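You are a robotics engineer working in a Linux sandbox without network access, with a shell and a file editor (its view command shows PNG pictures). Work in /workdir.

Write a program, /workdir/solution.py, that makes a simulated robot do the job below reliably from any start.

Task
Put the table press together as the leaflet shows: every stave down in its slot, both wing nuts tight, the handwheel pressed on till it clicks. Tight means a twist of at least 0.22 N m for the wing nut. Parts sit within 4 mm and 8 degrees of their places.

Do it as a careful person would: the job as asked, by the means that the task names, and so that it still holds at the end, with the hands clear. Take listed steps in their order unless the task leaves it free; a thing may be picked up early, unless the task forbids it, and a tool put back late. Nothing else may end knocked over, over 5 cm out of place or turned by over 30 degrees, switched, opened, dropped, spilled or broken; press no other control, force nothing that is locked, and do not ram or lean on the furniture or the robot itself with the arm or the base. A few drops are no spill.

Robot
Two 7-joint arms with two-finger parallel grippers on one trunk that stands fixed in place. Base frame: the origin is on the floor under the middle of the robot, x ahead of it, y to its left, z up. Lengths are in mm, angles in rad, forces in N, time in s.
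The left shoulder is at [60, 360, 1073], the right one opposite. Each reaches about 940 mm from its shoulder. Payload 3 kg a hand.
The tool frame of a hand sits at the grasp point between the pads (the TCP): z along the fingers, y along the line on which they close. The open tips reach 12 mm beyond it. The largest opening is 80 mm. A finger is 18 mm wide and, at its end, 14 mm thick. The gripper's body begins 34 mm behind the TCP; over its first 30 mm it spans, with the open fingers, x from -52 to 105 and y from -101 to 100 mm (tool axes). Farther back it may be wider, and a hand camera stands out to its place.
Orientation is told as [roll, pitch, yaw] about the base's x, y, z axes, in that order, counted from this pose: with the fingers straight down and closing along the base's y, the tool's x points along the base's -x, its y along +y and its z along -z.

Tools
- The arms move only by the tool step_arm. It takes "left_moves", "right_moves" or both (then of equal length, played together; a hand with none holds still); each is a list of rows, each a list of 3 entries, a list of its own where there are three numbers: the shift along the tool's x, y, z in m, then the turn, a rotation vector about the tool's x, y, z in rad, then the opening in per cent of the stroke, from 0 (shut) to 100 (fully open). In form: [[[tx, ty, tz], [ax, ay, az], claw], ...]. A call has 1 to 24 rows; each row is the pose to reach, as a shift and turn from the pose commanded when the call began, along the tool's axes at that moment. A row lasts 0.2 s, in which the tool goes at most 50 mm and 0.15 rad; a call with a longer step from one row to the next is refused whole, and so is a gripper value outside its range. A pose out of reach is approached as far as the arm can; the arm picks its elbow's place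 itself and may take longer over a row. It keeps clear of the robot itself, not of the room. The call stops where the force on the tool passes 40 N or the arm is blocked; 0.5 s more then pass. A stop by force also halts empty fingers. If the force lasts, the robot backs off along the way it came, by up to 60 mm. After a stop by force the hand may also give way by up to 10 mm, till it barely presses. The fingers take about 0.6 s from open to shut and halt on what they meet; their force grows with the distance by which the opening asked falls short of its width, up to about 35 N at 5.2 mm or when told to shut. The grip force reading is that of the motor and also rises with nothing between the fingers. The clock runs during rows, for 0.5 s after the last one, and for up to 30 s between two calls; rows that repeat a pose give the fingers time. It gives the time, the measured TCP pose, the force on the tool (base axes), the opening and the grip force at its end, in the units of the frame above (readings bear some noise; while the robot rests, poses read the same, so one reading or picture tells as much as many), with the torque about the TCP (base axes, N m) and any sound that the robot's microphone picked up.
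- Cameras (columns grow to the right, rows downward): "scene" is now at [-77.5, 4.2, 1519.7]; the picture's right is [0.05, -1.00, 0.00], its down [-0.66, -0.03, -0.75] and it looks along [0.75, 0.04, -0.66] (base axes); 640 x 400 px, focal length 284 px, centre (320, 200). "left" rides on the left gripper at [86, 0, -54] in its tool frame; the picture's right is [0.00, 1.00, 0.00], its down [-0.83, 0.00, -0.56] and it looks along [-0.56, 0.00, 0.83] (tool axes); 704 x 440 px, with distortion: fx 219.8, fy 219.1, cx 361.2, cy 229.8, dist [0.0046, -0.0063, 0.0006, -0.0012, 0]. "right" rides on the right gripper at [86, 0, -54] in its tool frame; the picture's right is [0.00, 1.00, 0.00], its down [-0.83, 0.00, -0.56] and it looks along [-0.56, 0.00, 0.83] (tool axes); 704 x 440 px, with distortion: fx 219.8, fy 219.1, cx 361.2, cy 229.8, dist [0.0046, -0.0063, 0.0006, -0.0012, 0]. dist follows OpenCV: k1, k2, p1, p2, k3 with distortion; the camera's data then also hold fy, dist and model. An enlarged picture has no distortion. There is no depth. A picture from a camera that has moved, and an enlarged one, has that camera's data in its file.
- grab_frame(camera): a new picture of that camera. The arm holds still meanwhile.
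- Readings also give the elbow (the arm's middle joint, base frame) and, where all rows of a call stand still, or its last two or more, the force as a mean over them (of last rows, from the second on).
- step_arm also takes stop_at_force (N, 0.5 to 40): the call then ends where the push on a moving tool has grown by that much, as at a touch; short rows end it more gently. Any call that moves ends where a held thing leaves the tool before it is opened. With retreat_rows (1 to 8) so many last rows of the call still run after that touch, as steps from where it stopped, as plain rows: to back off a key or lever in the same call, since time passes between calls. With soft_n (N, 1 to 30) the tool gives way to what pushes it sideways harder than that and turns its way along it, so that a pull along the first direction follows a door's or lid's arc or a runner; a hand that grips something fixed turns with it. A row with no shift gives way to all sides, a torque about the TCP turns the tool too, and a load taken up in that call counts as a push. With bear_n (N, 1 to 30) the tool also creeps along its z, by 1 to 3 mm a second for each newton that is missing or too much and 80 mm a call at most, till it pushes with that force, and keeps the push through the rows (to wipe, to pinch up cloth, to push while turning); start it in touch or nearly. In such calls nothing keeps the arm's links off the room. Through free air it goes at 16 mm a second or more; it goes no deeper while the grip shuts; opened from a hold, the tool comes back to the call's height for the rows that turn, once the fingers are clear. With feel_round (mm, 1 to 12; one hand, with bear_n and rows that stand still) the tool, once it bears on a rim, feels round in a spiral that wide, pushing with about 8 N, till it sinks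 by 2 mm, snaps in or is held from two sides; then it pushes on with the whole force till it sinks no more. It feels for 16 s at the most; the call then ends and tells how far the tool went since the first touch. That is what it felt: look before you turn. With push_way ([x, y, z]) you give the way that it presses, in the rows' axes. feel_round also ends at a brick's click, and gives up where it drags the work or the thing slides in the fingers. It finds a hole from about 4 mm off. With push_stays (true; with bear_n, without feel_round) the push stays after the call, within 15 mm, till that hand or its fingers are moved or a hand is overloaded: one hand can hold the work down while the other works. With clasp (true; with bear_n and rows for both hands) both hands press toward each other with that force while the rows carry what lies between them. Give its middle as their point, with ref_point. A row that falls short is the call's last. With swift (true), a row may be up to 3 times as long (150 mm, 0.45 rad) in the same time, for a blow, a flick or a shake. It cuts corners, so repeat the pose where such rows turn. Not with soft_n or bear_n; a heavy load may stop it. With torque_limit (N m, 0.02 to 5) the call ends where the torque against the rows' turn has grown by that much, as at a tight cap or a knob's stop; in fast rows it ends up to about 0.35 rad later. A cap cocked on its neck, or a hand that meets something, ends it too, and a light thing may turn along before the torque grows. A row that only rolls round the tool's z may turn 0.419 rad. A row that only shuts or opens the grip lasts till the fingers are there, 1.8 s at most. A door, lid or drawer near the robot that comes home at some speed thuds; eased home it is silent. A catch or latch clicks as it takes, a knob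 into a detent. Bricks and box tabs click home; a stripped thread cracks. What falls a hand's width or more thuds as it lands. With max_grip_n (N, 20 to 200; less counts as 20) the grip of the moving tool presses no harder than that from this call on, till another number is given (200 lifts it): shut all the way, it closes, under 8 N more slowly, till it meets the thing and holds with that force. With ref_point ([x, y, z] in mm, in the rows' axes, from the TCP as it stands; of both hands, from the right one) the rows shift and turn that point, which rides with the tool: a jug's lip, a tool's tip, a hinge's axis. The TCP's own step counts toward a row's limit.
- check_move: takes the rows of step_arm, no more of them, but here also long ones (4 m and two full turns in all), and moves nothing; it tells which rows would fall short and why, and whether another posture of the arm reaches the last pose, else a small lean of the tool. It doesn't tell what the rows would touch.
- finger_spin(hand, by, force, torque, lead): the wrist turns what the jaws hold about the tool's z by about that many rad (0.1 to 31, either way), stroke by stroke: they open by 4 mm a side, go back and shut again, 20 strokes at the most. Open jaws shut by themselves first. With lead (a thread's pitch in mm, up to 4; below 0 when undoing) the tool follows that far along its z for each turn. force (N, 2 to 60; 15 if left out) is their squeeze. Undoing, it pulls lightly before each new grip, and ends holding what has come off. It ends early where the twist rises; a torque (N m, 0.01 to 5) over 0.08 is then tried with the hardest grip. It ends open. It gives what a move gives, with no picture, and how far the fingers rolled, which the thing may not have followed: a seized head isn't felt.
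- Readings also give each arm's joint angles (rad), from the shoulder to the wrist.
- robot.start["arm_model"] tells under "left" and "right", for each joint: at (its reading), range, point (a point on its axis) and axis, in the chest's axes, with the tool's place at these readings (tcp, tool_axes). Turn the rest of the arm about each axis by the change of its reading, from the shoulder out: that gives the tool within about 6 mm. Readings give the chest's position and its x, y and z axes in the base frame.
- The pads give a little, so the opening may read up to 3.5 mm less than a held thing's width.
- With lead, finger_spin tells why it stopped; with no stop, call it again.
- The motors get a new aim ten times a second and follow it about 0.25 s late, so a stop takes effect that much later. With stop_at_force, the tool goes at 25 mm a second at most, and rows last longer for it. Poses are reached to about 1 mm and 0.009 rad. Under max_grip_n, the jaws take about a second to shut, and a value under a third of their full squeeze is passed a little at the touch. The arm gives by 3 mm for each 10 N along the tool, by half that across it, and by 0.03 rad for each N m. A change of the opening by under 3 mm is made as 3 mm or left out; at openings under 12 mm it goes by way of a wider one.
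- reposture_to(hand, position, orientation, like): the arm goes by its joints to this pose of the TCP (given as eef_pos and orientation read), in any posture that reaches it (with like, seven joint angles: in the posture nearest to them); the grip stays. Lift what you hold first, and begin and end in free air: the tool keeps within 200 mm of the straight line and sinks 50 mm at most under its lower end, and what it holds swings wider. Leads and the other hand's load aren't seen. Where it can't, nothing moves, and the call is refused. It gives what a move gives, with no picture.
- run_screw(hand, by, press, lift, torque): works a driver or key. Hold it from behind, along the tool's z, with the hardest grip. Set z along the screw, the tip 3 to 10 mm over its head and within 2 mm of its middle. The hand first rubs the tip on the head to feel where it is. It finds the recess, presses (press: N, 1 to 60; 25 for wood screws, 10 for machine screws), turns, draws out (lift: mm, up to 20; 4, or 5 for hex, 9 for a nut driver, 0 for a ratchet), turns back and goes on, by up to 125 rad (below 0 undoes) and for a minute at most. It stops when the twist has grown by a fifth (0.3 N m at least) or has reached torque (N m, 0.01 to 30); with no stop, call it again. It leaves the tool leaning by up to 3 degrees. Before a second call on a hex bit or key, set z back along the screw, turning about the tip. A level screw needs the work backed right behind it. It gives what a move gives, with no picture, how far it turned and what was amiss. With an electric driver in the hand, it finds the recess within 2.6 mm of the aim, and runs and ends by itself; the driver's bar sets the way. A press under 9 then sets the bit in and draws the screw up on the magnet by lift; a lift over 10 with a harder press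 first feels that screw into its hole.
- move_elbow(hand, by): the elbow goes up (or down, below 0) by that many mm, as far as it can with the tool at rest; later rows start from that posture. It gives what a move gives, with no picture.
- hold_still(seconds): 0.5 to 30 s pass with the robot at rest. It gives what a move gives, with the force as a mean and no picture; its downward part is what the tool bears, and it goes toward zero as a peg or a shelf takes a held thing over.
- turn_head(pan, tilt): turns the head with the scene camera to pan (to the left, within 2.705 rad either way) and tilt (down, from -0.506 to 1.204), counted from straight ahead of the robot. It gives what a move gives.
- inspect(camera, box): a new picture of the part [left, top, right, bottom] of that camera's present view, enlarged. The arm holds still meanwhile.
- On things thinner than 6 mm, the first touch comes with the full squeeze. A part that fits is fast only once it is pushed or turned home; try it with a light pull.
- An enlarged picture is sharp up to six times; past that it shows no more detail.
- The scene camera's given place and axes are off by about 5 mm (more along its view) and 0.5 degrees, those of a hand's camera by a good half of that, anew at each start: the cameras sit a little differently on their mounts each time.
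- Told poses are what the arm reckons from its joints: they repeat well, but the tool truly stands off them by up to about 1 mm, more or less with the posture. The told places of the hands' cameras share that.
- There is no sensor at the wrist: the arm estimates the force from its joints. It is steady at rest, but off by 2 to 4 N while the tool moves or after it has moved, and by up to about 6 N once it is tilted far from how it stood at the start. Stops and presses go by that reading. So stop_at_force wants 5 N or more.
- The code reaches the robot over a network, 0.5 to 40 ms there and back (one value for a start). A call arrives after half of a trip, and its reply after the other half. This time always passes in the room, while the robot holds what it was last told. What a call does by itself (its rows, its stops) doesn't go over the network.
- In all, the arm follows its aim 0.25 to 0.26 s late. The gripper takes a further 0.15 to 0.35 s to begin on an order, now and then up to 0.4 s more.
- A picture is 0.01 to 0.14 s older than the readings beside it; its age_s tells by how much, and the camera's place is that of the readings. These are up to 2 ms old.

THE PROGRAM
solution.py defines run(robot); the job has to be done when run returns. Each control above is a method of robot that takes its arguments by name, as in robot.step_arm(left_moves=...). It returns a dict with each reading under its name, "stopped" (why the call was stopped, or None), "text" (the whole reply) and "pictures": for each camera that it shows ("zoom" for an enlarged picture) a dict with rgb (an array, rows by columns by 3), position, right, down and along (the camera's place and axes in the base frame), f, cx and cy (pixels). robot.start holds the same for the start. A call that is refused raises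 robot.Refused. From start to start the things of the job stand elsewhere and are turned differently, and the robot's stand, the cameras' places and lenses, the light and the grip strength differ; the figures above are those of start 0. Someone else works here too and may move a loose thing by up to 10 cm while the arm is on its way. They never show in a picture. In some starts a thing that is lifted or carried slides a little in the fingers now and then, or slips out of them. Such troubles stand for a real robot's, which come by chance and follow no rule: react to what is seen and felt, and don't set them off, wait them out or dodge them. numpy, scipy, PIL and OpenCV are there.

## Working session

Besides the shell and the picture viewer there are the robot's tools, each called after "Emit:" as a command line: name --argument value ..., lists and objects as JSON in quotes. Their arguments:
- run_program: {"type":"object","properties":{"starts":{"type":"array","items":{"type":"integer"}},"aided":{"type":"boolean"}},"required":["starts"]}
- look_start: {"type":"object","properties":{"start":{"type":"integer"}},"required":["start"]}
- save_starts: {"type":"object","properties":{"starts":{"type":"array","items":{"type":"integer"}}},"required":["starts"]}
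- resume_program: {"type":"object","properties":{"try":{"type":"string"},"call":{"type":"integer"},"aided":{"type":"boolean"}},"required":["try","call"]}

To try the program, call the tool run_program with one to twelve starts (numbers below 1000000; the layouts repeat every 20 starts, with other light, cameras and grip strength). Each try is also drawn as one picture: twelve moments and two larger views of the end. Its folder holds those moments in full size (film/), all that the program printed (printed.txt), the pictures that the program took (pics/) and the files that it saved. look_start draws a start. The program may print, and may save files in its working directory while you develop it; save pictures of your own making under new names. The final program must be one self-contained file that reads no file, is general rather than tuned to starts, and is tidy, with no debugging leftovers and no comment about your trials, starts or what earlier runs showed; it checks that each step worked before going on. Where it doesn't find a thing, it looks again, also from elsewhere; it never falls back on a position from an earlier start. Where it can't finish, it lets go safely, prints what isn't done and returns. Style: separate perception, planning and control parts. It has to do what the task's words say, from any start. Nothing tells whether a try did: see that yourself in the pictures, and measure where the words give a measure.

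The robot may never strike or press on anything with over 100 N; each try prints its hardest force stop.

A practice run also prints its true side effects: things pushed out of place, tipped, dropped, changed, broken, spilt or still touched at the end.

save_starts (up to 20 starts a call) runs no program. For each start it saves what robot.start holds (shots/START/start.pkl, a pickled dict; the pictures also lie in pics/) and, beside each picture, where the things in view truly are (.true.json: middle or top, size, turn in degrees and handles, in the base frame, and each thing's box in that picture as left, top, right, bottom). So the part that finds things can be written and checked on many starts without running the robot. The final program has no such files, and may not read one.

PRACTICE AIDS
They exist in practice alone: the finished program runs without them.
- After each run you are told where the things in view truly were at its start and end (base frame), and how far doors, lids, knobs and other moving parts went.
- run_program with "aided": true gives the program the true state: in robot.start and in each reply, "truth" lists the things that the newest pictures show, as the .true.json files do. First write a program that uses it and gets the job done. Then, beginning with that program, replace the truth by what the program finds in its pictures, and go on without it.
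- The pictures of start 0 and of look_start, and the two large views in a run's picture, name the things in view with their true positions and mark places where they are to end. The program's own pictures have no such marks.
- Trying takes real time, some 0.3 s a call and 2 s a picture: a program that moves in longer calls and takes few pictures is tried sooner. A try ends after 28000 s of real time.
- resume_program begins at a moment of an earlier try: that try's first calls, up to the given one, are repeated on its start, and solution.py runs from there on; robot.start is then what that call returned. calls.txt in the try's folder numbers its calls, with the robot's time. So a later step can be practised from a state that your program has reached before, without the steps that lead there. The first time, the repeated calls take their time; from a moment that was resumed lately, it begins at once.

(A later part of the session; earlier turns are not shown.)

```bash
cd /workdir; cat src/e_job.py
```

```text
# =============================================================================
# The job: the leaflet's steps, each one checked before the next
# =============================================================================

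STRIPS = [((560, 1020), (y - 190, y + 190)) for y in (-380, 0, 380)]
SEEN, SEEN_AFAR = 0.55, 0.42
ATTEMPTS, MOVES = 5, 90


class Scout:
    """Points the cameras, and keeps the bench up to date with what they show."""

    def __init__(self, body, bench):
        self.body, self.bench, self.things = body, bench, bench.things

    def use(self, side):
        return self.body.use(side, self.things)

    def face(self, side, target, distance, yaw=0, elevation=60):
        """Brings a hand's camera to look at a point from this distance; the angles are in degrees."""
        tool = vantage(Room(self.things), side, target, distance, yaw * DEG, elevation * DEG)
        if tool is None:
            raise Setback(f"the {side} hand can't get a view")
        arm = self.use(side)
        arm.opening = 80.0
        arm.travel(self.things, tool)
        return arm

    def scene_looks(self):
        self.use(None)
        return [(self.body.look(np.array([[x0, (y0 + y1) / 2, TABLE], [x1, (y0 + y1) / 2, TABLE + 140]]), self.things),
                 ((x0, x1), (y0, y1))) for (x0, x1), (y0, y1) in STRIPS]

    def hand_looks(self):
        looks = []
        for area in STRIPS:
            middle = np.r_[np.mean(area, 1), TABLE]
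            arm = self.face("left" if middle[1] > 0 else "right", middle, 430)
            looks.append((arm.look(np.array(list(product(*area, [TABLE]))), self.things), area))
        return looks

    def look_around(self, middle, half, distance):
        """Views of what lies within so many mm of a point: from three sides, and from the scene camera."""
        corners, views = middle + np.array(list(product((-half, half), (-half, half), (0, 30)))), []
        for yaw in (-70, 0, 70):
            side = "left" if middle[1] > 0.5 * distance * math.sin(yaw * DEG) else "right"
            with suppress(Setback):
                views.append(self.face(side, middle, distance, yaw).look(corners, self.things))
        self.use(None)
        return views + [self.body.look(corners, self.things)]

    def locate(self, thing, looks):
        """Searches the whole table for a thing: with the scene camera, then with the hands'."""
        found = find(thing, looks)[0]
        if found.support < SEEN_AFAR and self.things:
            found = find(thing, self.hand_looks())[0]
        if found.support < SEEN_AFAR:
            raise Setback(f"the {thing.shape.name} isn't to be seen")
        return found.at

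    def survey(self):
        """Finds everything on the table, and calibrates the cameras."""
        bench = self.bench
        for arm in self.body.arms.values():
            arm.move(PARKS[arm.side])
        looks = self.scene_looks()
        for shape in (BASE, RACK, BOARD, HOOP, WHEEL, PLATE, HEAD):
            bench.add(shape, self.locate(Thing(shape.joined(STOCK.get(shape, [])), np.eye(4)), looks))
        behind = ((bench.base.place[0] + 130, bench.base.place[0] + 390), (-260, 260))
        view = self.body.look(np.array(list(product(*behind, (TABLE, TABLE + 300)))), self.things)
        found = find(Thing(LEAFLET, np.eye(4)), [(view, behind)])[0]
        if found.support > 0.3:
            bench.add(LEAFLET, found.at)
        marks = [bench.base, *bench.loose()]
        from_afar = [thing.centre for thing in marks]
        for side, way in (("right", -1), ("left", 1)):
            self.calibrate(side, way)
            arm = self.face(side, bench.base.place + (0, 250 * way, 0), 430)
            for thing in bench.loose():
                if (thing.place - bench.base.place)[1] * way > 0:
                    self.sight(arm, thing, 16)
        self.body.align_scene_camera(from_afar, [thing.centre for thing in marks])

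    def calibrate(self, side, way):
        """Measures the base, and how this hand's camera sits on its mount."""
        base, views = self.bench.base, []
        corners = carry(base.at, np.array(list(product((-110, 110), (-130, 130), [50]))))
        for yaw, elevation in ((0, 55), (-70 * way, 60), (20 * way, 42)):
            arm = self.face(side, base.place + 50 * UP, 300, yaw, elevation)
            views.append(arm.look(corners, self.things))
        guess = Thing(BASE, base.at, includes=(base,))
        at, arm.mount = calibrate(views, guess, arm.look(Thing(PADS, arm.tool).surroundings(10), []))
        if min(match([view], replace(guess, at=at), (1, 1, 1, 0.005, 0.005, 0.005)).support for view in views) < SEEN:
            raise Setback("the base can't be measured")
        for thing in others(self.things, base):
            thing.at = shifted(thing.at, (at - base.at)[:3, 3] * (1, 1, 0))
        base.at = at

    def glance(self, arm, thing, span):
        """The best match for a thing within a span of where it is expected."""
        whole = self.bench.whole(thing)
        spin = 0.005 if thing.shape.symmetry == ROUND else 0.55 if thing.shape is WHEEL else 0.1
        view = arm.look(whole.surroundings(span + 8), self.things)
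        return match([view], whole, (span, span, 1, 0.005, 0.005, spin), pose(thing.place))

    def sight(self, arm, thing, span):
        """Measures a thing that is within a span of where it is expected; tells if it is."""
        found = self.glance(arm, thing, span)
        if found.support >= SEEN:
            self.bench.put(thing, found.at)
        return found.support >= SEEN

    def free_seats(self, thing):
        """Poses in which a fallen part may have ended up in the press or the rack."""
        seats = [seat for _, seat in self.bench.seats(thing.shape)]
        if thing.shape is NUT:
            seats = [raised(at, THREAD_LENGTH / 2) for seat in seats for at in spun(seat, 12)[:6]]
        rivals = others(self.bench.all(thing.shape), thing)
        return [at for at in seats if all(gap_between(at, other.at) > 12 for other in rivals)]

    def recover(self, thing, guess, half):
        """Searches round a guessed pose for a part that may lie anyhow, then from nearer; tells if it is found."""
        for span, distance, least in ((half, 340, SEEN_AFAR), (20, 150 + 2 * thing.shape.radius, SEEN)):
            middle = carry(guess, thing.shape.centre)
            middle[2] = min(middle[2], TABLE + 30 if span > 50 else math.inf)
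            likely = [at for at in [guess, *self.free_seats(thing)]
                      if np.abs(carry(at, thing.shape.centre) - middle)[:2].max() < span]
            found = find_fallen(thing, self.look_around(middle, span + thing.shape.radius + 10, distance),
                                [(x - span, x + span) for x in middle[:2]], likely)
            if found.support < least:
                return False
            guess = found.at
        self.bench.lodge(thing, guess)
        return True

    def clues(self, thing, looks):
        """Poses round which a fallen part may be, with spans: where it was lost, and whatever looks like it."""
        yield thing.at, 170 if thing.shape is STAVE else 130
        yield from ((found.at, 45) for found in find(thing, looks)[:2])
        yield from ((found.at, 45) for found in find(thing, self.hand_looks())[:2])

    def take_stock(self, missed=None):
        """Looks the table over, and finds the things again that aren't where they were."""
        looks = self.scene_looks()
        for thing in sorted(self.bench.loose(), key=lambda thing: thing.astray):
            whole = self.bench.whole(thing)
            views = [view for view, area in looks if area[1][0] <= thing.place[1] < area[1][1]]
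            if thing.shape in SMALL or thing.shape in GRIPS and (thing.astray or thing.toppled):
                if not any(self.recover(thing, *clue) for clue in self.clues(thing, looks)):
                    raise Setback(f"the {thing.shape.name} is lost")
            elif (thing is missed or thing.astray
                  or match(views, whole, (5, 5, 2, 0.01, 0.01, 0.05)).support < SEEN_AFAR):
                thing.astray = True
                self.bench.put(thing, self.locate(whole, looks))
                thing.astray = False

    def measure_load(self, arm, margin):
        """Sees how the part sits in the fingers; gives the view, and whether the part was clear in it."""
        load = arm.load
        load.thing.at = arm.tool @ load.grip
        view = arm.look(load.thing.surroundings(margin), self.things)
        found = match_held(view, load.thing, arm.tool)
        if found.support >= SEEN_AFAR:
            load.grip, load.thing.at = inverse(arm.tool) @ found.at, found.at
        return view, found.support >= SEEN_AFAR

    def check_seat(self, arm, thing, seat):
        """Measures a part that was put into a seat; tells how far above that it is."""
        thing.at, thing.holder, thing.astray = pose(seat[:3, 3], level(thing.at)[:3, :3]), None, True
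        arm.travel(self.things, backed_off(Room(self.things), arm.side, arm.aim, arm.opening))
        view = arm.look(thing.surroundings(20), self.things)

        def higher(by, spans):
            return match([view], Thing(thing.shape, raised(thing.at, by), includes=(thing,)), spans)

        if thing.shape is NUT:
            found = higher(THREAD_LENGTH / 2, (1.2, 1.2, 7, 0.02, 0.02, 1.6))
        else:
            found = higher(0, (3, 3, 3, 0.04, 0.04, 0.03))
            proud = higher(10, (3, 3, 12, 0.1, 0.1, 0.03)) if found.support < 0.85 else found
            found = proud if proud.support > found.support + 0.1 else found
        if found.support < SEEN:
            raise Setback(f"the {thing.shape.name} isn't seen in its place")
        self.bench.lodge(thing, found.at)
        return (found.at - seat)[2, 3]


class Job:
    """Puts the parts in, one after the other."""

    def __init__(self, robot):
        self.body, self.bench = Body(robot), Bench()
        self.scout, self.things = Scout(self.body, self.bench), self.bench.things
        self.tight, self.freed = [], None

    def approach(self, transfer):
        """Goes to just above a part, with two looks on the way; tells whether it is where the plan took it to be."""
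        arm, thing, before = self.scout.use(transfer.side), transfer.thing, transfer.thing.at
        sought = thing.holder or thing
        above = raised(transfer.start @ transfer.grip.tool, 40)
        arm.opening = transfer.grip.opening
        if sought is self.bench.base:
            arm.travel(self.things, above)
            return True
        arm.travel(self.things, backed_off(Room(others(self.things, thing)), arm.side, above, arm.opening))
        if self.scout.sight(arm, sought, 8) or self.scout.sight(arm, sought, 22):
            after = shifted(before, thing.place - before[:3, 3]) if thing.shape is WHEEL else thing.at
            if gap_between(before, after) > 3.5 or angle_between(before, after) > 0.05:
                return False
            transfer.start = after @ inverse(before) @ transfer.start
            arm.move(raised(transfer.start @ transfer.grip.tool, 40), pace=0.6)
            found = self.scout.glance(arm, sought, 3)
            if found.support >= SEEN_AFAR or found.count < 25:
                return True
            arm.rise(30)
        self.scout.take_stock(missed=sought)
        return False

    def take(self, transfer):
        """Grasps a part and lifts it; gives the arm."""
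        arm, thing = self.body.arms[transfer.side], transfer.thing
        tool = transfer.start @ transfer.grip.tool
        arm.grasp(thing, tool, transfer.grip)
        thing.holder = None
        arm.move(raised(tool, 20), pace=0.15)
        arm.move(raised(tool, lift_of(thing)), pace=0.6)
        return arm

    def drag(self, transfer):
        """Moves a part along the table: in the fingers, or with their tips."""
        arm, thing = self.body.arms[transfer.side], transfer.thing
        tool, shift = transfer.start @ transfer.grip.tool, (transfer.goal.at - transfer.start)[:3, 3] * (1, 1, 0)
        if transfer.grip.width:
            arm.grasp(thing, tool, transfer.grip)
            arm.move(shifted(tool, shift), pace=0.2)
            arm.release()
            arm.rise(45)
        else:
            arm.shove(tool, shift)
            thing.at, thing.astray = shifted(thing.at, shift / 2), True
            self.scout.take_stock()

    def hover(self, arm, goals, goal):
        """Carries the load to above a goal, or above a better one if it has slid in the fingers; gives that goal."""
        load = arm.load
        for _ in range(ATTEMPTS):
            if not goal:
                grip = Grip(inverse(load.grip), load.opening, load.width)
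                goal = best_goal(Room(others(self.things, load.thing)), arm.side, grip, goals)[0]
            if not goal:
                break
            before = load.grip
            arm.travel(self.things, raised(goal.at, goal.drop) @ inverse(load.grip))
            if not self.scout.measure_load(arm, 22)[1] and goal.holder and load.thing.shape is not STAVE:
                break
            if gap_between(before, load.grip) < 4.5 and angle_between(before, load.grip) < 0.06:
                arm.move(raised(goal.at, goal.drop) @ inverse(load.grip), pace=0.4)
                return goal
            goal = None
        raise Setback(f"the {load.thing.shape.name} sits badly in the fingers")

    def put_in(self, arm, goals, goal):
        """Puts the load, which hovers over a goal, into the base or the rack; lets go, and looks at it."""
        thing, holder = arm.load.thing, goal.holder
        for attempt, pecks in enumerate(PECKS):
            if attempt:
                arm.rise(goal.drop - goal.entry - 3)
                goal = self.hover(arm, goals, goal)
            arm.move(raised(goal.at, goal.entry + 9) @ inverse(arm.load.grip), pace=0.4)
            seen = match([self.scout.measure_load(arm, 45)[0]], holder, (1.5, 1.5, 1, 0.004, 0.004, 0.006))
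            aimed = goal.moved(seen.at @ inverse(holder.at)) if seen.support > 0.65 and seen.count > 60 else goal
            if arm.insert(aimed, pecks):
                break
        else:
            raise Setback(f"the {thing.shape.name} doesn't go in")
        if thing.shape is WHEEL and not arm.press_till_click():
            raise Setback("the handwheel doesn't click")
        nudge, opening = None, None
        if goal.lean:
            nudge, opening, _ = nudge_pose(Room(others(self.things, thing)), arm.side, arm.tool, aimed, 0)
            if nudge is None:
                raise Setback("there is no room to stand the stave up")
        arm.release(opening)
        thing.at, thing.holder = goal.rest, holder if thing.shape is WHEEL else None
        thing.astray = not thing.holder
        if goal.lean:
            arm.move(nudge, pace=0.08)
        arm.rise(40)
        if thing.astray:
            self.scout.check_seat(arm, thing, goal.rest)
        if not thing.holder:
            raise Setback(f"the {thing.shape.name} isn't down")

    def put_down(self, arm, goals, goal=None):
        """Carries the load to one of the goals, and leaves it there."""
        thing, goal = arm.load.thing, self.hover(arm, goals, goal)
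        if goal.holder:
            self.put_in(arm, goals, goal)
        else:
            arm.sink(goal.drop + 25)
            arm.release()
            thing.at = goal.rest
            arm.rise(40)

    def carry_out(self, transfer):
        if not self.approach(transfer):
            return
        if transfer.dragged:
            self.drag(transfer)
        else:
            self.put_down(self.take(transfer), transfer.goals, transfer.goal)

    def bring_on(self, shape, place):
        """Makes one transfer on the way to having a part of this shape at a place of the base."""
        base = self.bench.base
        parts = sorted(others(self.bench.all(shape), *self.bench.held_by(base)),
                       key=lambda part: gap_between(part.at, base.at))
        urgent = [part for part in parts if part is self.freed] or [part for part in parts if not part.holder]
        transfer = plan_next(self.things, urgent[:1] or parts, goals_for(shape, base, place))
        if not transfer:
            raise Setback(f"no arm can bring the {shape.name} to its place")
        self.freed = transfer.frees or self.freed
        try:
            self.carry_out(transfer)
        except Setback:
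            transfer.thing.misses.append((transfer.side, transfer.start @ transfer.grip.tool))
            raise

    def run_down(self, nut, seat, room, height):
        """Cranks a wing nut down its stud from this height; gives the arm."""
        centre = seat[:3, 3] + 10.5 * UP
        posture = plan_posture(room, np.arange(-120, 121, 30) * DEG, lambda lean, yaw: [
            beside_hub(centre, lean, yaw, bearing) for bearing in np.arange(0, 360, 45) * DEG], 0)
        if not posture:
            raise Setback("no hand can go round the wing nut")
        side, lean, yaw = posture
        poses = [beside_hub(centre + UP * max(height - turns * THREAD_LEAD, 0), lean, yaw,
                            yaw_of(nut.at) + math.pi / 2 - 2 * math.pi * turns)
                 for turns in np.arange(0, THREAD_LENGTH / THREAD_LEAD + 2.5, 1 / 24)]
        arm = self.scout.use(side)
        arm.opening = 0.0
        arm.travel(self.things, raised(poses[0], 35))
        arm.crank(poses)
        return arm

    def twist_home(self, nut, seat, room):
        """One stroke on a wing nut that is down; gives the arm, and whether the nut got tight."""
        def stroke(lean, yaw, step=15):
            return [leaning(seat[:3, 3] + 6 * UP, lean, yaw - k * DEG) for k in range(0, 91, step)]

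        posture = plan_posture(room, yaw_of(nut.at) - 15 * DEG + np.array([0, math.pi]), stroke, FORK_OPENING + 5)
        if not posture:
            raise Setback("no hand can twist the wing nut")
        arm, poses = self.scout.use(posture[0]), stroke(*posture[1:], 5)
        arm.opening = FORK_OPENING
        arm.travel(self.things, raised(poses[0], 40))
        return arm, arm.twist(poses, seat[:3, 3])

    def tighten(self, nut, seat):
        """Runs a wing nut down and twists it, till it is seen to be down and felt to be tight."""
        room, height = Room(others(self.things, nut, *self.bench.all(WASHER))), THREAD_LENGTH
        for _ in range(ATTEMPTS):
            height = self.scout.check_seat(self.run_down(nut, seat, room, height), nut, seat)
            if height < 4:
                arm, tight = self.twist_home(nut, seat, room)
                height = self.scout.check_seat(arm, nut, seat)
                if tight and height < 3:
                    self.tight.append(nut)
                    return
        raise Setback("the wing nut doesn't get tight")

    def open_steps(self):
        """The leaflet's steps that are still to be done."""
        def done(shape, place):
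            part = self.bench.all(BASE) and self.bench.seated(shape, place)
            return part and (shape is not NUT or part in self.tight)

        return [step for step in STEPS if not done(*step[1:])]

    def advance(self):
        """Does the next thing for the first step that is open."""
        _, shape, place = self.open_steps()[0]
        nut = self.bench.seated(shape, place)
        if nut:
            self.tighten(nut, self.bench.base.at @ place)
        else:
            self.bring_on(shape, place)

    def free_hands(self):
        """Takes the hands up out of the work; what one of them holds is put aside."""
        for arm in self.body.arms.values():
            if arm.load and not arm.holding:
                lost = arm.load.thing
                arm.release()
                lost.at, lost.astray = raised(lost.at, TABLE - lost.balls()[:, 2].min()), True
            if not arm.parked:
                arm.rise(45)
            if arm.load:
                self.put_down(arm, righting_goals(self.things, arm.load.thing))

    def persist(self, action, regroup):
        """Does something; after a setback, it frees the hands, regroups and tries again."""
        for attempt in range(ATTEMPTS):
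            try:
                if attempt:
                    self.free_hands()
                    regroup()
                return action()
            except Setback as setback:
                trouble = setback
        raise trouble

    def withdraw(self):
        """Leaves both hands empty and parked; a part that can't be put aside is lowered where it is."""
        with suppress(Setback):
            self.free_hands()
        for arm in self.body.arms.values():
            if arm.load:
                with suppress(Setback):
                    arm.sink(arm.tool[2, 3] - TABLE)
                arm.release()
                arm.rise(45)
        self.scout.use(None)

    def run(self):
        try:
            self.persist(self.scout.survey, self.things.clear)
            for _ in range(MOVES):
                if self.open_steps():
                    self.persist(self.advance, self.scout.take_stock)
        except Setback as trouble:
            print(f"Stopped, because {trouble}.")
        if self.open_steps():
            print("Not done:", ", ".join(name for name, *_ in self.open_steps()))
        try:
            self.withdraw()
        except Setback as trouble:
            print(f"The hands aren't parked, because {trouble}.")


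def run(robot):
    Job(robot).run()
```

```bash
cd /workdir; cat src/a_geometry.py src/d_control.py
```

```text
"""Put the table press together as its leaflet shows.

The file has five parts: geometry (poses and models of the parts), perception,
planning, control, and the job itself.  Lengths are in mm, angles in rad.
"""
import math
import re
from contextlib import suppress
from dataclasses import dataclass, field, replace
from functools import cached_property, lru_cache, partial
from itertools import product

import cv2
import numpy as np
from scipy.spatial.distance import cdist
from scipy.spatial.transform import Rotation

# =============================================================================
# Geometry: poses, and models of the parts
# =============================================================================

TABLE = 740.0
FINGERS_DOWN = np.diag([-1.0, 1.0, -1.0])
UP = np.array([0.0, 0.0, 1.0])
DEG = math.pi / 180
ROUND = 24


def turn(axis, angle):
    return Rotation.from_rotvec(np.eye(3)["xyz".index(axis)] * angle).as_matrix()


def pose(position=(0, 0, 0), rotation=None):
    result = np.eye(4)
    result[:3, 3] = position
    if rotation is not None:
        result[:3, :3] = rotation
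    return result


def upright(x=0.0, y=0.0, z=0.0, yaw=0.0):
    return pose((x, y, z), turn("z", yaw))


def tool_pose(position, yaw, tilt=0.0):
    """A tool that closes level; with tilt > 0 its camera's side hangs low."""
    return pose(position, turn("z", yaw) @ turn("y", -tilt) @ FINGERS_DOWN)


def shifted(at, by):
    return pose(at[:3, 3] + by, at[:3, :3])


def raised(at, by):
    return shifted(at, UP * by)


def inverse(at):
    return pose(-at[:3, :3].T @ at[:3, 3], at[:3, :3].T)


def carry(at, points):
    return points @ at[:3, :3].T + at[:3, 3]


def yaw_of(at):
    return math.atan2(at[1, 0], at[0, 0])


def level(at, height=None):
    """The nearest upright pose, at another height if one is given."""
    return upright(*at[:2, 3], at[2, 3] if height is None else height, yaw_of(at))


def spun(at, count):
    """The poses in which a part with this many like sides looks the same."""
    return [at @ upright(yaw=k * 2 * math.pi / count) for k in range(count)]


def lean_of(at):
    return math.acos(np.clip(at[2, 2], -1, 1))


def angle_between(a, b):
    return Rotation.from_matrix(a[:3, :3].T @ b[:3, :3]).magnitude()


def gap_between(a, b):
    return float(np.linalg.norm(a[:3, 3] - b[:3, 3]))


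def wrap(angle, period=2 * math.pi):
    return (angle + period / 2) % period - period / 2


def unit(vectors):
    return vectors / np.maximum(np.linalg.norm(vectors, axis=-1, keepdims=True), 1e-9)


class Shape:
    """What a camera sees of a part (edges, hiding solids) and what a hand can hit (balls).

    An edge point has a place, a direction and a radius: with a radius it stands
    for one side of the outline of a rod around that point.  A solid has a middle,
    half sizes, a yaw and a bore: it is a box, or a tube if its bore is 0 or more.
    """

    def __init__(self, name, symmetry=1):
        self.name, self.symmetry = name, symmetry
        self.edges = np.zeros((0, 7))
        self.solids = np.zeros((0, 8))
        self.balls = np.zeros((0, 4))

    def _add_edges(self, points, directions, rod):
        directions = np.broadcast_to(directions, points.shape)
        for radius in (rod, -rod) if rod else (0.0,):
            self.edges = np.vstack([self.edges, np.c_[points, directions, np.full(len(points), radius)]])

    def _add_balls(self, points, radius):
        self.balls = np.vstack([self.balls, np.c_[points, np.full(len(points), radius)]])

    def line(self, a, b, count, rod=0.0):
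        a, b = np.array(a, float), np.array(b, float)
        self._add_edges(np.linspace(a, b, count + 2)[1:-1], unit(b - a), rod)

    def outline(self, corners, count):
        for a, b in zip(corners, np.roll(corners, -1, 0)):
            self.line(a, b, count)

    def circle(self, centre, radius, count, rod=0.0):
        angles = (np.arange(count) + 0.3) * 2 * math.pi / count
        out = np.c_[np.cos(angles), np.sin(angles), 0 * angles]
        self._add_edges(centre + radius * out, np.cross(UP, out), rod)

    def block(self, centre, half, yaw=0.0, edges=0, pitch=8.0):
        at, half = upright(*centre, yaw), np.array(half, float)
        self.solids = np.vstack([self.solids, np.r_[centre, half, yaw, -1]])
        for k in range(3 if edges else 0):
            for u, v in ((1, 1), (1, -1), (-1, 1), (-1, -1)):
                a, b = (carry(at, np.roll([end, u, v], k) * half) for end in (1, -1))
                self.line(a, b, max(2, round(edges * math.sqrt(half[k] / half.max()))))
        if pitch:
            axes = [np.linspace(-h, h, math.ceil(2 * h / pitch) + 1) for h in half]
            grid = np.stack(np.meshgrid(*axes), -1).reshape(-1, 3)
            rim = np.isclose(np.abs(grid), half)
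            self._add_balls(carry(at, grid[np.isclose(grid[:, 2], half[2]) | (rim.sum(1) > 1)]), 0.0)

    def barrel(self, x, y, radius, low, high, bore=0.0):
        self.solids = np.vstack([self.solids, (x, y, (low + high) / 2, radius, radius, (high - low) / 2, 0, bore)])
        if radius <= 8 and high - low > 2 * radius:
            heights = np.arange(high - radius / 2, low, -5.0)
            self._add_balls(np.c_[np.tile([x, y], (len(heights), 1)), heights], radius)
            return
        rings = [(radius, z) for z in np.linspace(high, low, math.ceil((high - low) / 13) + 1)]
        rings += [(r, high) for r in np.arange(bore, radius - 5, 14.0)]
        for r, z in rings:
            angles = np.linspace(0, 2 * math.pi, math.ceil(r * 0.7) + 1, endpoint=False)
            self._add_balls(np.c_[x + r * np.cos(angles), y + r * np.sin(angles), z + 0 * angles], 0.0)

    def joined(self, parts):
        """A shape of this one with other upright ones, given as (shape, pose)."""
        whole = Shape(self.name, self.symmetry)
        for shape, at in [(self, np.eye(4)), *parts]:
            edges, solids = shape.edges.copy(), shape.solids.copy()
            edges[:, :3], edges[:, 3:6] = carry(at, edges[:, :3]), edges[:, 3:6] @ at[:3, :3].T
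            solids[:, :3], solids[:, 6] = carry(at, solids[:, :3]), solids[:, 6] + yaw_of(at)
            whole.edges, whole.solids = np.vstack([whole.edges, edges]), np.vstack([whole.solids, solids])
        return whole

    def _in_solids(self, points):
        """The points' x, y and z in each solid's own frame, as arrays of points by solids."""
        x, y, z = (points[:, k, None] - self.solids[:, k] for k in range(3))
        cos, sin = np.cos(self.solids[:, 6]), np.sin(self.solids[:, 6])
        return np.stack([cos * x + sin * y, cos * y - sin * x, z])

    def _beyond_solids(self, points):
        """How far the points lie beyond each solid's bounds: two across it, and one in height."""
        local, half, bore = self._in_solids(points), self.solids[:, 3:6].T[:, None], self.solids[:, 7]
        beyond = np.abs(local) - half
        radius = np.hypot(local[0], local[1])
        beyond[0] = np.where(bore < 0, beyond[0], radius - half[0])
        beyond[1] = np.where(bore < 0, beyond[1], np.where(bore > 0, bore - radius, -99))
        return beyond

    def distance(self, points):
        """How far each point lies outside the nearest solid."""
        beyond = self._beyond_solids(points)
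        return (np.sqrt((np.maximum(beyond, 0) ** 2).sum(0)) + np.minimum(beyond.max(0), 0)).min(1)

    def tops(self, points, margin):
        """The height of its top above or below each point, or within a margin of that."""
        over = self._beyond_solids(points)[:2].max(0) < margin
        return np.where(over, self.solids[:, 2] + self.solids[:, 5], -np.inf).max(1)

    @cached_property
    def centre(self):
        volumes = self.solids[:, 3:6].prod(1)
        return volumes @ self.solids[:, :3] / volumes.sum()

    @cached_property
    def radius(self):
        return np.linalg.norm(self.balls[:, :3] - self.centre, axis=1).max()

    def lying(self, rotation):
        """Its pose, turned like this, with its centre over the origin and its lowest point at that height."""
        lowest = (self.balls[:, :3] @ rotation[2] - self.balls[:, 3] * (rotation[2, 2] < 0.9)).min()
        return pose((*-(rotation @ self.centre)[:2], -lowest), rotation)

    def hides(self, points, eye, skin=0.4):
        """Which of the points it hides from the eye."""
        start, half, bore = self._in_solids(points), self.solids[:, 3:6].T[:, None] - skin, self.solids[:, 7]
        way = self._in_solids(eye[None]) - start + 1e-9
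        ends = np.stack([-half - start, half - start]) / way
        enter, leave = ends.min(0), ends.max(0)
        a, b, c = (way[:2] ** 2).sum(0), (start[:2] * way[:2]).sum(0), (start[:2] ** 2).sum(0)

        def within(radius):
            square = b * b - a * (c - radius ** 2)
            root = np.sqrt(np.maximum(square, 0))
            return np.where(square > 0, (-b - root) / a, 9), np.where(square > 0, (root - b) / a, -9)

        first, last = within(half[0])
        enter = np.maximum(np.maximum(enter[2], 0), np.where(bore < 0, enter[:2].max(0), first))
        leave = np.minimum(np.minimum(leave[2], 1), np.where(bore < 0, leave[:2].min(0), last))
        first, last = within(bore + skin)
        return ((leave > enter) & ((bore <= 0) | (first > enter) | (last < leave))).any(1)


# The base is fixed to the table.  Its frame has its origin on the table, and its x points away from the spout.
TABLE_FRONT, TABLE_SIDE = -240.0, 700.0
POST_Y, POST_SHOULDER, STUD_TOP = 102.0, 184.0, 215.0
SLOT_RADIUS, RING_TOP, SLOT_FLOOR, PLATE_FLOOR = 62.5, 52.5, 34.5, 42.3
STAVE_HALF = np.array([12.5, 4.5, 50.0])
HOOP_LEDGE, BEAM_LOW, BEAM_HIGH, SPINDLE_TOP = 14.0, 26.0, 42.0, 114.0
RACK_FLOOR, RACK_TOP, RACK_PITCH = 8.0, 25.0, 46.0
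PEG_TOP, WASHER_HEIGHT, WHEEL_SOCKET = 20.0, 4.0, 14.0
THREAD_LEAD, THREAD_LENGTH = 1.25, 7.0


def base_shape():
    shape = Shape("base")
    for k in range(12):
        at = upright(z=RING_TOP, yaw=k * 30 * DEG)
        shape.outline(carry(at, np.array([[57.55, -13, 0], [57.55, 13, 0], [67.45, 13, 0], [67.45, -13, 0]])), 3)
        for r in (54.55, 70.75):
            shape.line(carry(at, np.array([r, -0.268 * r, 0])), carry(at, np.array([r, 0.268 * r, 0])), 4)
        shape.block(carry(at, np.array([62.65, 0, -9])), (8.1, 17, 9), k * 30 * DEG, pitch=18)
    for radius in (88.9, 84.85):
        shape.circle((0, 0, 49.6), radius, 48)
    shape.barrel(0, 0, 88.9, 31, 49.6, bore=84.85)
    shape.barrel(0, 0, 84.85, 31, SLOT_FLOOR)
    shape.barrel(0, 0, 53, SLOT_FLOOR, PLATE_FLOOR)
    shape.block((-103, 0, 37), (17, 11, 6))
    for y in (-POST_Y, POST_Y):
        shape.circle((0, y, 49.6), 14, 16)
        shape.barrel(0, y, 14, 0, 49.6)
        shape.block((0, 1.2 * y, 2), (9, 10, 2), pitch=10)
        shape.line((0, y, 50), (0, y, POST_SHOULDER), 12, rod=8)
        shape.circle((0, y, POST_SHOULDER), 8, 12)
        shape.barrel(0, y, 8, 40, POST_SHOULDER)
        shape.line((0, y, POST_SHOULDER), (0, y, STUD_TOP - 1), 6, rod=3.9)
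        shape.circle((0, y, STUD_TOP), 3, 10)
        shape.barrel(0, y, 4, POST_SHOULDER, STUD_TOP - 1)
    return shape


def stave_shape():
    shape = Shape("stave", 2)
    shape.block((0, 0, 50), STAVE_HALF, pitch=9)
    x, y, z = STAVE_HALF - 1.2
    for u in (-1, 1):
        for v in (-1, 1):
            shape.line((u * x, v * y, 50 - z), (u * x, v * y, 50 + z), 10, rod=1.2)
            shape.line((-x, u * y, 50 + v * z), (x, u * y, 50 + v * z), 5, rod=1.2)
            shape.line((u * x, -y, 50 + v * z), (u * x, y, 50 + v * z), 6, rod=1.2)
    return shape


RACK_PLACES = [upright(RACK_PITCH * i, RACK_PITCH * j, RACK_FLOOR)
               for i in (-1, 0, 1) for j in (-1.5, -0.5, 0.5, 1.5)]


def rack_shape():
    shape = Shape("rack")
    shape.block((0, 0, RACK_TOP / 2), (66.6, 95, RACK_TOP / 2), edges=14, pitch=14)
    mouth = np.array([[-13, -5, 0], [13, -5, 0], [13, 5, 0], [-13, 5, 0]])
    for place in RACK_PLACES:
        shape.outline(carry(level(place, RACK_TOP), mouth), 2)
    return shape


def plate_shape():
    shape = Shape("strainer plate", ROUND)
    shape.circle((0, 0, 10), 53.2, 56)
    shape.circle((0, 0, 10), 9, 14)
    shape.circle((0, 0, 26), 9, 14)
    shape.circle((0, 0, 28), 7, 12)
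    shape.line((0, 0, 10), (0, 0, 26), 5, rod=9)
    shape.barrel(0, 0, 53.2, 0, 10)
    shape.barrel(0, 0, 9, 10, 26)
    return shape


def hoop_shape():
    shape = Shape("hoop", ROUND)
    for radius, z in ((75.2, 31), (75.2, 0), (60.3, 17)):
        shape.circle((0, 0, z), radius, 56)
    shape.barrel(0, 0, 75.2, 0, 31, bore=73.5)
    shape.barrel(0, 0, 74, HOOP_LEDGE, 17, bore=60.3)
    return shape


def head_shape():
    shape = Shape("press head", 2)
    shape.block((0, 0, (BEAM_LOW + BEAM_HIGH) / 2), (14, 117.9, (BEAM_HIGH - BEAM_LOW) / 2), edges=20)
    for y in (-POST_Y, POST_Y):
        shape.circle((0, y, BEAM_HIGH), 4.6, 12)
    shape.circle((0, 0, 10), 52, 32)
    shape.barrel(0, 0, 52, 0, 10)
    shape.circle((0, 0, 56), 15, 16)
    shape.barrel(0, 0, 15, BEAM_HIGH, 56)
    shape.barrel(0, 0, 6.5, 56, 100)
    shape.line((0, 0, 100), (0, 0, 113), 5, rod=5)
    shape.circle((0, 0, SPINDLE_TOP), 3.8, 8)
    shape.barrel(0, 0, 5, 100, SPINDLE_TOP - 1)
    return shape


def board_shape():
    shape = Shape("board")
    shape.block((0, 0, 6), (64.7, 61.5, 6), edges=14, pitch=20)
    for x, y in product((-35, 35), (-32, 32)):
        shape.barrel(x, y, 7.5, 12, PEG_TOP)
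        shape.barrel(x, y, 3, PEG_TOP, PEG_TOP + 5)
    return shape


def washer_shape():
    shape = Shape("washer", ROUND)
    for radius, z, count in ((13, WASHER_HEIGHT, 32), (13, 0, 32), (5.1, WASHER_HEIGHT, 16)):
        shape.circle((0, 0, z), radius, count)
    shape.barrel(0, 0, 13, 0, WASHER_HEIGHT, bore=4.5)
    return shape


def nut_shape():
    """The wings lie along x."""
    shape = Shape("wing nut", 2)
    for radius, z, count in ((9, 12, 20), (9, 0, 20), (5.1, 12, 16)):
        shape.circle((0, 0, z), radius, count)
    shape.line((0, 0, 0), (0, 0, 12), 4, rod=9)
    shape.barrel(0, 0, 9, 0, 12)
    wing = np.array([[9, 2.9], [16.8, 6.2], [23.1, 14.6], [21.3, 22.6], [14.8, 22.6], [9, 13]])
    for side in (-1, 1):
        for y in (-1.7, 1.7):
            corners = np.c_[side * wing[:, 0], np.full(len(wing), y), wing[:, 1]]
            for a, b in zip(corners, corners[1:]):
                shape.line(a, b, 3)
        shape.block((side * 14, 0, 11), (5, 1.7, 4), pitch=0)
        shape.block((side * 18, 0, 17.5), (3.5, 1.7, 5), pitch=5)
    return shape


def wheel_shape():
    shape = Shape("handwheel", 6)
    shape.circle((0, 0, 6.2), 40, 40, rod=4.8)
    shape.barrel(0, 0, 43, 3, 9.5, bore=37)
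    shape.circle((0, 0, 30), 10.9, 16)
    shape.line((0, 0, 12), (0, 0, 28), 6, rod=13.1)
    shape.barrel(0, 0, 13, 0, 28)
    for k in range(6):
        at = upright(z=6.8, yaw=k * 60 * DEG)
        shape.line(carry(at, np.array([15, 0, 0])), carry(at, np.array([34, 0, 0])), 3, rod=2.8)
    return shape


def leaflet_shape():
    shape = Shape("leaflet")
< truncated lines 379-473 >
...r with the arm's last link, in the tool's frame."""
    boxes = [
        ((-20, -102, -52), (20, 102, -34)),         # the body, in three tiers
        ((-25, -104, -72), (25, 104, -52)),
        ((-32, -104, -102), (32, 104, -72)),
        ((-52, -17, -82), (-19, 17, -40)),          # the box on its back
        ((20, -6, -100), (80, 6, -66)),             # the camera's stalk
        ((76, -13, -84), (107, 13, -48)),           # the camera
        ((-40, -105, -148), (40, 105, -102)),       # cable and handle
        ((-45, -45, -255), (45, 45, -102)),         # the last link
    ]
    for x, inner, outer, back, front in ((9, 0, 14, -8, 12), (9.5, 6, 21, -16, -8), (10.5, 13, 25, -34, -16)):
        near, far = opening / 2 + inner, opening / 2 + outer
        boxes += [((-x, near, back), (x, far, front)), ((-x, -far, back), (x, -near, front))]
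    shape = Shape("hand")
    for low, high in np.array(boxes, float):
        shape.block((low + high) / 2, (high - low) / 2, pitch=500)
    return shape


@lru_cache(maxsize=None)
def fingers_shape(opening):
    shape = Shape("fingers")
    shape.solids = hand_shape(opening).solids[-6:] + (0, 0, 0, 1, 1, 1, 0, 0)
    return shape


# =============================================================================
# Control: the arms, the grippers and the cameras
# =============================================================================

class Setback(Exception):
    """A step didn't go as planned."""


PARKS = {"left": tool_pose((420, 470, 1120), 0), "right": tool_pose((420, -470, 1120), 0)}
READY = {"left": tool_pose((620, 430, 1100), 0), "right": tool_pose((620, -430, 1100), 0)}
USUAL_JOINTS = [0.0, 0.1, 0.0, 1.7, 0.0, 1.4, 0.0]
PECKS = 1.1 * np.array([
    [(0, 0), (1, 0), (-1, 0), (0, 1), (0, -1)],
    [(0, 0), (2, 0.7), (-2, -0.7), (2, -0.7), (-2, 0.7)],
    [(0, 2), (0, -2), (3.5, 0), (-3.5, 0), (0, 0)]])
CREEP, SLOW = 0.035, 0.1
FORK_OPENING, TWIST_WANTED = 23.0, 0.5


class Arm:
    """One arm with its gripper and its camera."""

    def __init__(self, body, side):
        self.body, self.side = body, side
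        self.opening = 80.0
        self.mount = np.eye(4)
        self.load = None
        self.aim = self.tool

    def reading(self, name):
        return np.array(self.body.reply[f"{self.side}_{name}"])

    @property
    def tool(self):
        rotation = Rotation.from_euler("xyz", self.reading("orientation")).as_matrix() @ FINGERS_DOWN
        return pose(self.reading("eef_pos"), rotation)

    @property
    def width(self):
        return float(self.reading("gripper_width"))

    @property
    def downward(self):
        return (-UP @ self.aim[:3, :3]).tolist()

    @property
    def holding(self):
        return bool(self.load) and abs(self.width - self.load.width) < 3

    @property
    def parked(self):
        return gap_between(self.aim, PARKS[self.side]) < 20

    @property
    def contorted(self):
        joints = self.reading("joint angles")
        return abs(joints[0]) > 1.5 or abs(joints[2]) > 1.7

    def twist_about(self, point):
        """The torque on the tool about the upright line through this point, in N m."""
        lever = (self.tool[:3, 3] - point) / 1000
        return float((self.reading("torque") + np.cross(lever, self.reading("wrist_force")))[2])

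    def look(self, points, things):
        if self.load:
            self.load.thing.at = self.tool @ self.load.grip
        picture = self.body.zoom(self.side, self.tool @ CAMERA_IN_TOOL, points)
        return View(picture, self.mount, things + [Thing(fingers_shape(round(self.width)), self.tool)])

    def rows(self, poses):
        rows, turned = [], np.zeros(3)
        for step in inverse(self.aim) @ np.array(poses):
            short = Rotation.from_matrix(step[:3, :3]).as_rotvec()
            turned = min((short, short - 2 * math.pi * unit(short)), key=lambda way: np.linalg.norm(way - turned))
            rows.append([(step[:3, 3] / 1000).tolist(), turned.tolist(), self.opening / 0.8])
        return {f"{self.side}_moves": rows}

    def play(self, poses, **options):
        """Runs through the poses, a row each; tells whether it was stopped or fell short."""
        while poses:
            count = next((k for k, p in enumerate(poses[:24]) if k and angle_between(self.aim, p) > 2.6), 24)
            rows, poses = poses[:count], poses[count:]
            reply = self.body.call("step_arm", **self.rows(rows), **options)
            short = any("out of reach" in key for key in reply)
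            self.aim = self.tool if reply["stopped"] or short else rows[-1]
            if self.load and not self.holding:
                raise Setback(f"the {self.load.thing.shape.name} slipped out of the fingers")
            if reply["stopped"] or gap_between(self.aim, rows[-1]) + 100 * angle_between(self.aim, rows[-1]) > 8:
                return True
        return False

    def reaches(self, poses):
        poses = poses[::-math.ceil(len(poses) / 24)][::-1]
        return f"{self.side} hand would fall short" not in self.body.ask("check_move", **self.rows(poses))

    def glide(self, *corners, pace=1.0, **options):
        return self.play(sampled(self.side, [self.aim, *corners], 48 * pace, 0.14 * pace), **options)

    def move(self, *corners, pace=1.0, **options):
        """A glide that is to meet nothing; the reckoned aim is then drawn toward where the tool is read to be."""
        if self.glide(*corners, pace=pace, **options):
            raise Setback(f"the {self.side} hand was stopped on its way")
        tool = self.tool
        far = gap_between(tool, self.aim) > 1.6 or angle_between(tool, self.aim) > 0.013
        self.aim = between(self.side, self.aim, tool, [1.0 if far else 0.2])[0]

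    def follow_route(self, things, end):
        """Goes to a pose by a way that is free of the things; tells whether there was one."""
        room = Room(others(things, self.load.thing) if self.load else things)
        for corners in room.routes(self.side, self.aim, end, max(self.opening, self.width), self.load):
            if self.reaches(sampled(self.side, [self.aim, *corners], 48, 0.14)):
                self.move(*corners)
                return True
        return False

    def get_ready(self, things):
        """Takes the arm's usual posture, high over its own side of the table."""
        if self.parked or self.follow_route(things, READY[self.side]):
            self.body.call("reposture_to", hand=self.side, position=READY[self.side][:3, 3].tolist(),
                           orientation=[0, 0, 0], like=USUAL_JOINTS)
            self.aim = self.tool

    def travel(self, things, end):
        if self.parked:
            self.get_ready(things)
        if not self.follow_route(things, end):
            self.get_ready(things)
            if not self.follow_route(things, end):
                raise Setback(f"the {self.side} hand finds no free way")

    def bring(self, point, target):
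        """Shifts the tool so that a point of its frame comes as near to the target as the motors allow."""
        self.play([shifted(self.tool, target - carry(self.tool, point))] * 2)

    def set_opening(self, opening, **options):
        self.opening = float(np.clip(opening, 0, 80))
        self.play([self.aim], **options)

    def grasp(self, thing, tool, grip):
        """Comes down around a part and shuts the fingers on it; if they land on it, they try a little to the side."""
        for aside in (0, 4.5, -4.5):
            aimed = tool @ upright(y=aside)
            if aside:
                self.move(raised(self.aim, 6), raised(aimed, (self.aim - aimed)[2, 3] + 6), pace=SLOW)
            if not self.glide(aimed, pace=SLOW, stop_at_force=12) or gap_between(self.tool, aimed) < 3.5:
                break
        else:
            raise Setback(f"the fingers met something beside the {thing.shape.name}")
        if aside:
            self.move(tool, pace=SLOW, stop_at_force=12)
        self.set_opening(0)
        if abs(self.width - grip.width + 0.6) > 2.5:
            self.set_opening(grip.opening)
            raise Setback(f"the fingers missed the {thing.shape.name}")
        self.load = Load(thing, inverse(grip.tool), self.width, grip.opening)

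    def release(self, opening=None):
        load, self.load = self.load, None
        load.thing.at = self.tool @ load.grip
        self.set_opening(opening or load.opening)

    def rise(self, height):
        """Goes straight up, as far as the arm can, gently at first."""
        self.glide(raised(self.aim, min(height, 15)), pace=0.2)
        self.glide(raised(self.aim, max(height - 15, 0)), pace=0.5)

    def sink(self, depth, force=8):
        """Creeps straight down until something pushes back; tells whether it did."""
        return self.glide(raised(self.tool, -depth), pace=CREEP, stop_at_force=force)

    def wiggle(self, width):
        """Rocks the tool to and fro in all directions while it presses down lightly."""
        top = self.tool
        self.play([pose(top[:3, 3] + width * math.sin(k * math.pi / 4) * turn("z", k * math.pi / 12)[:, 0] - 2 * UP,
                        turn("z", 0.01 * width * math.sin(1.1 * k)) @ top[:3, :3]) for k in range(24)])

    def height_over(self, goal):
        return (self.tool @ self.load.grip - goal.at)[2, 3]

    def insert(self, goal, pecks):
        """Lowers the load into its goal; where it meets an edge, it tries again a little to the side."""
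        home = goal.at @ inverse(self.load.grip)
        across = unit(home[:3, 1] * (1, 1, 0))
        for peck in pecks:
            aside = peck @ (np.cross(across, UP), across) + (goal.entry + 3) * UP
            self.play([shifted(home, aside)] * 2)
            self.bring(self.load.grip[:3, 3], goal.at[:3, 3] + aside)
            self.sink(self.height_over(goal) + 7)
            if self.load.thing.shape is NUT and self.height_over(goal) > goal.slack / 2:
                self.play([self.aim] * 2, bear_n=8, feel_round=4, push_way=self.downward)
                self.aim = self.tool
            for width in (1.0, 1.6, 2.2):
                if goal.slack < self.height_over(goal) < goal.entry - 2:
                    self.wiggle(width)
                    self.sink(self.height_over(goal) + 7)
            if self.height_over(goal) <= max(goal.slack, goal.entry / 2):
                return True
            self.glide(raised(self.aim, max(goal.entry - self.height_over(goal), 0) + 3), pace=SLOW)
        return False

    def shove(self, tool, shift):
        """Shut fingertips come down behind a part, or on it, and take it along."""
        self.glide(tool, pace=SLOW, stop_at_force=10)
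        if gap_between(self.tool, tool) < 4.5:
            self.glide(shifted(tool, shift), pace=SLOW, stop_at_force=14)
            self.glide(shifted(self.aim, 2 * UP - 4 * unit(shift)), pace=SLOW)
        self.rise(45)

    def press_till_click(self):
        clicks = self.body.clicks
        for force in (20, 28, 36):
            self.sink(30, force)
            if self.body.clicks > clicks:
                return True
        return False

    def crank(self, poses):
        """Shut fingers go round a wing nut and push it along, till it stops them twice at the same place."""
        self.move(poses[0], pace=SLOW, stop_at_force=10)
        done, stops = 0, [-math.inf]
        while done < len(poses) and (len(stops) < 2 or stops[-1] - stops[-2] > 2):
            rows = poses[done:done + 20]
            if self.play(rows, stop_at_force=11):
                stops.append(done + int(np.argmin([gap_between(self.tool, row) for row in rows])))
                done = max(stops[-1] - 3, 0)
                self.play(poses[done:stops[-1] + 1][::-1])
            else:
                done += len(rows)
        self.move(raised(self.aim, 30), pace=0.3)

    def twist(self, poses, centre):
        """Open fingers turn both wings of a nut, step by step; tells whether the twist got high enough."""
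        self.move(poses[0], pace=SLOW, stop_at_force=10)
        twists = [self.twist_about(centre)]
        for k in range(1, len(poses)):
            self.play([poses[k]] * 2)
            twists.append(self.twist_about(centre))
            spread = self.width - FORK_OPENING
            tight = spread > 4.2 or k > 5 and np.mean(twists[-2:]) - np.mean(twists[:4]) >= TWIST_WANTED
            if tight:
                break
        self.play(poses[max(k - 5, 0):k][::-1])
        self.move(raised(self.aim, 35), pace=0.3)
        return tight


class Body:
    """The robot, with its latest readings."""

    def __init__(self, robot):
        self.robot = robot
        self.reply = dict(robot.start)
        self.arms = {side: Arm(self, side) for side in SHOULDERS}
        self.lenses = dict(robot.start["pictures"])
        self.scene_mount = np.eye(4)
        self.clicks = 0

    def ask(self, name, **arguments):
        try:
            return getattr(self.robot, name)(**arguments)
        except self.robot.Refused as refusal:
            raise Setback(f"{name} was refused ({refusal})") from refusal

    def call(self, name, **arguments):
        reply = self.ask(name, **arguments)
        self.reply.update(reply)
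        self.clicks += bool(re.search("snap|click", str(reply.get("heard"))))
        return reply

    def use(self, side, things):
        """Gives that arm in a good posture, with the other one out of the way."""
        for arm in self.arms.values():
            if arm.side != side and not arm.parked:
                arm.travel(things, PARKS[arm.side])
        if side and self.arms[side].contorted:
            self.arms[side].get_ready(things)
        return self.arms.get(side)

    def align_scene_camera(self, seen, true):
        """Corrects the way the scene camera looks, given points as it saw them and as they truly are."""
        told = camera_pose(self.lenses["scene"])
        rays = [unit(carry(inverse(told), np.array(points))) for points in (true, seen)]
        self.scene_mount = pose(rotation=Rotation.align_vectors(*rays)[0].as_matrix()) @ self.scene_mount

    def look(self, points, things):
        picture = self.zoom("scene", camera_pose(self.lenses["scene"]), points)
        return View(picture, self.scene_mount, things)

    def zoom(self, camera, at, points):
        """An enlarged picture that shows these points, from a camera that stands at this pose."""
        lens = self.lenses[camera]
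        size = np.array(lens["rgb"].shape[1::-1], float)
        seen = carry(inverse(at), points)
        pixels = seen[:, :2] / np.maximum(seen[:, 2:], 20) * lens["f"] + (lens["cx"], lens["cy"])
        low, high = np.clip(pixels.min(0), 0, size), np.clip(pixels.max(0), 0, size)
        half = size / 2 * np.clip(((high - low) / size).max(), 1 / 6, 0.9)
        middle = np.clip((low + high) / 2, half, size - half)
        box = np.round(np.r_[middle - half, middle + half]).astype(int).tolist()
        return self.call("inspect", camera=camera, box=box)["pictures"]["zoom"]
```

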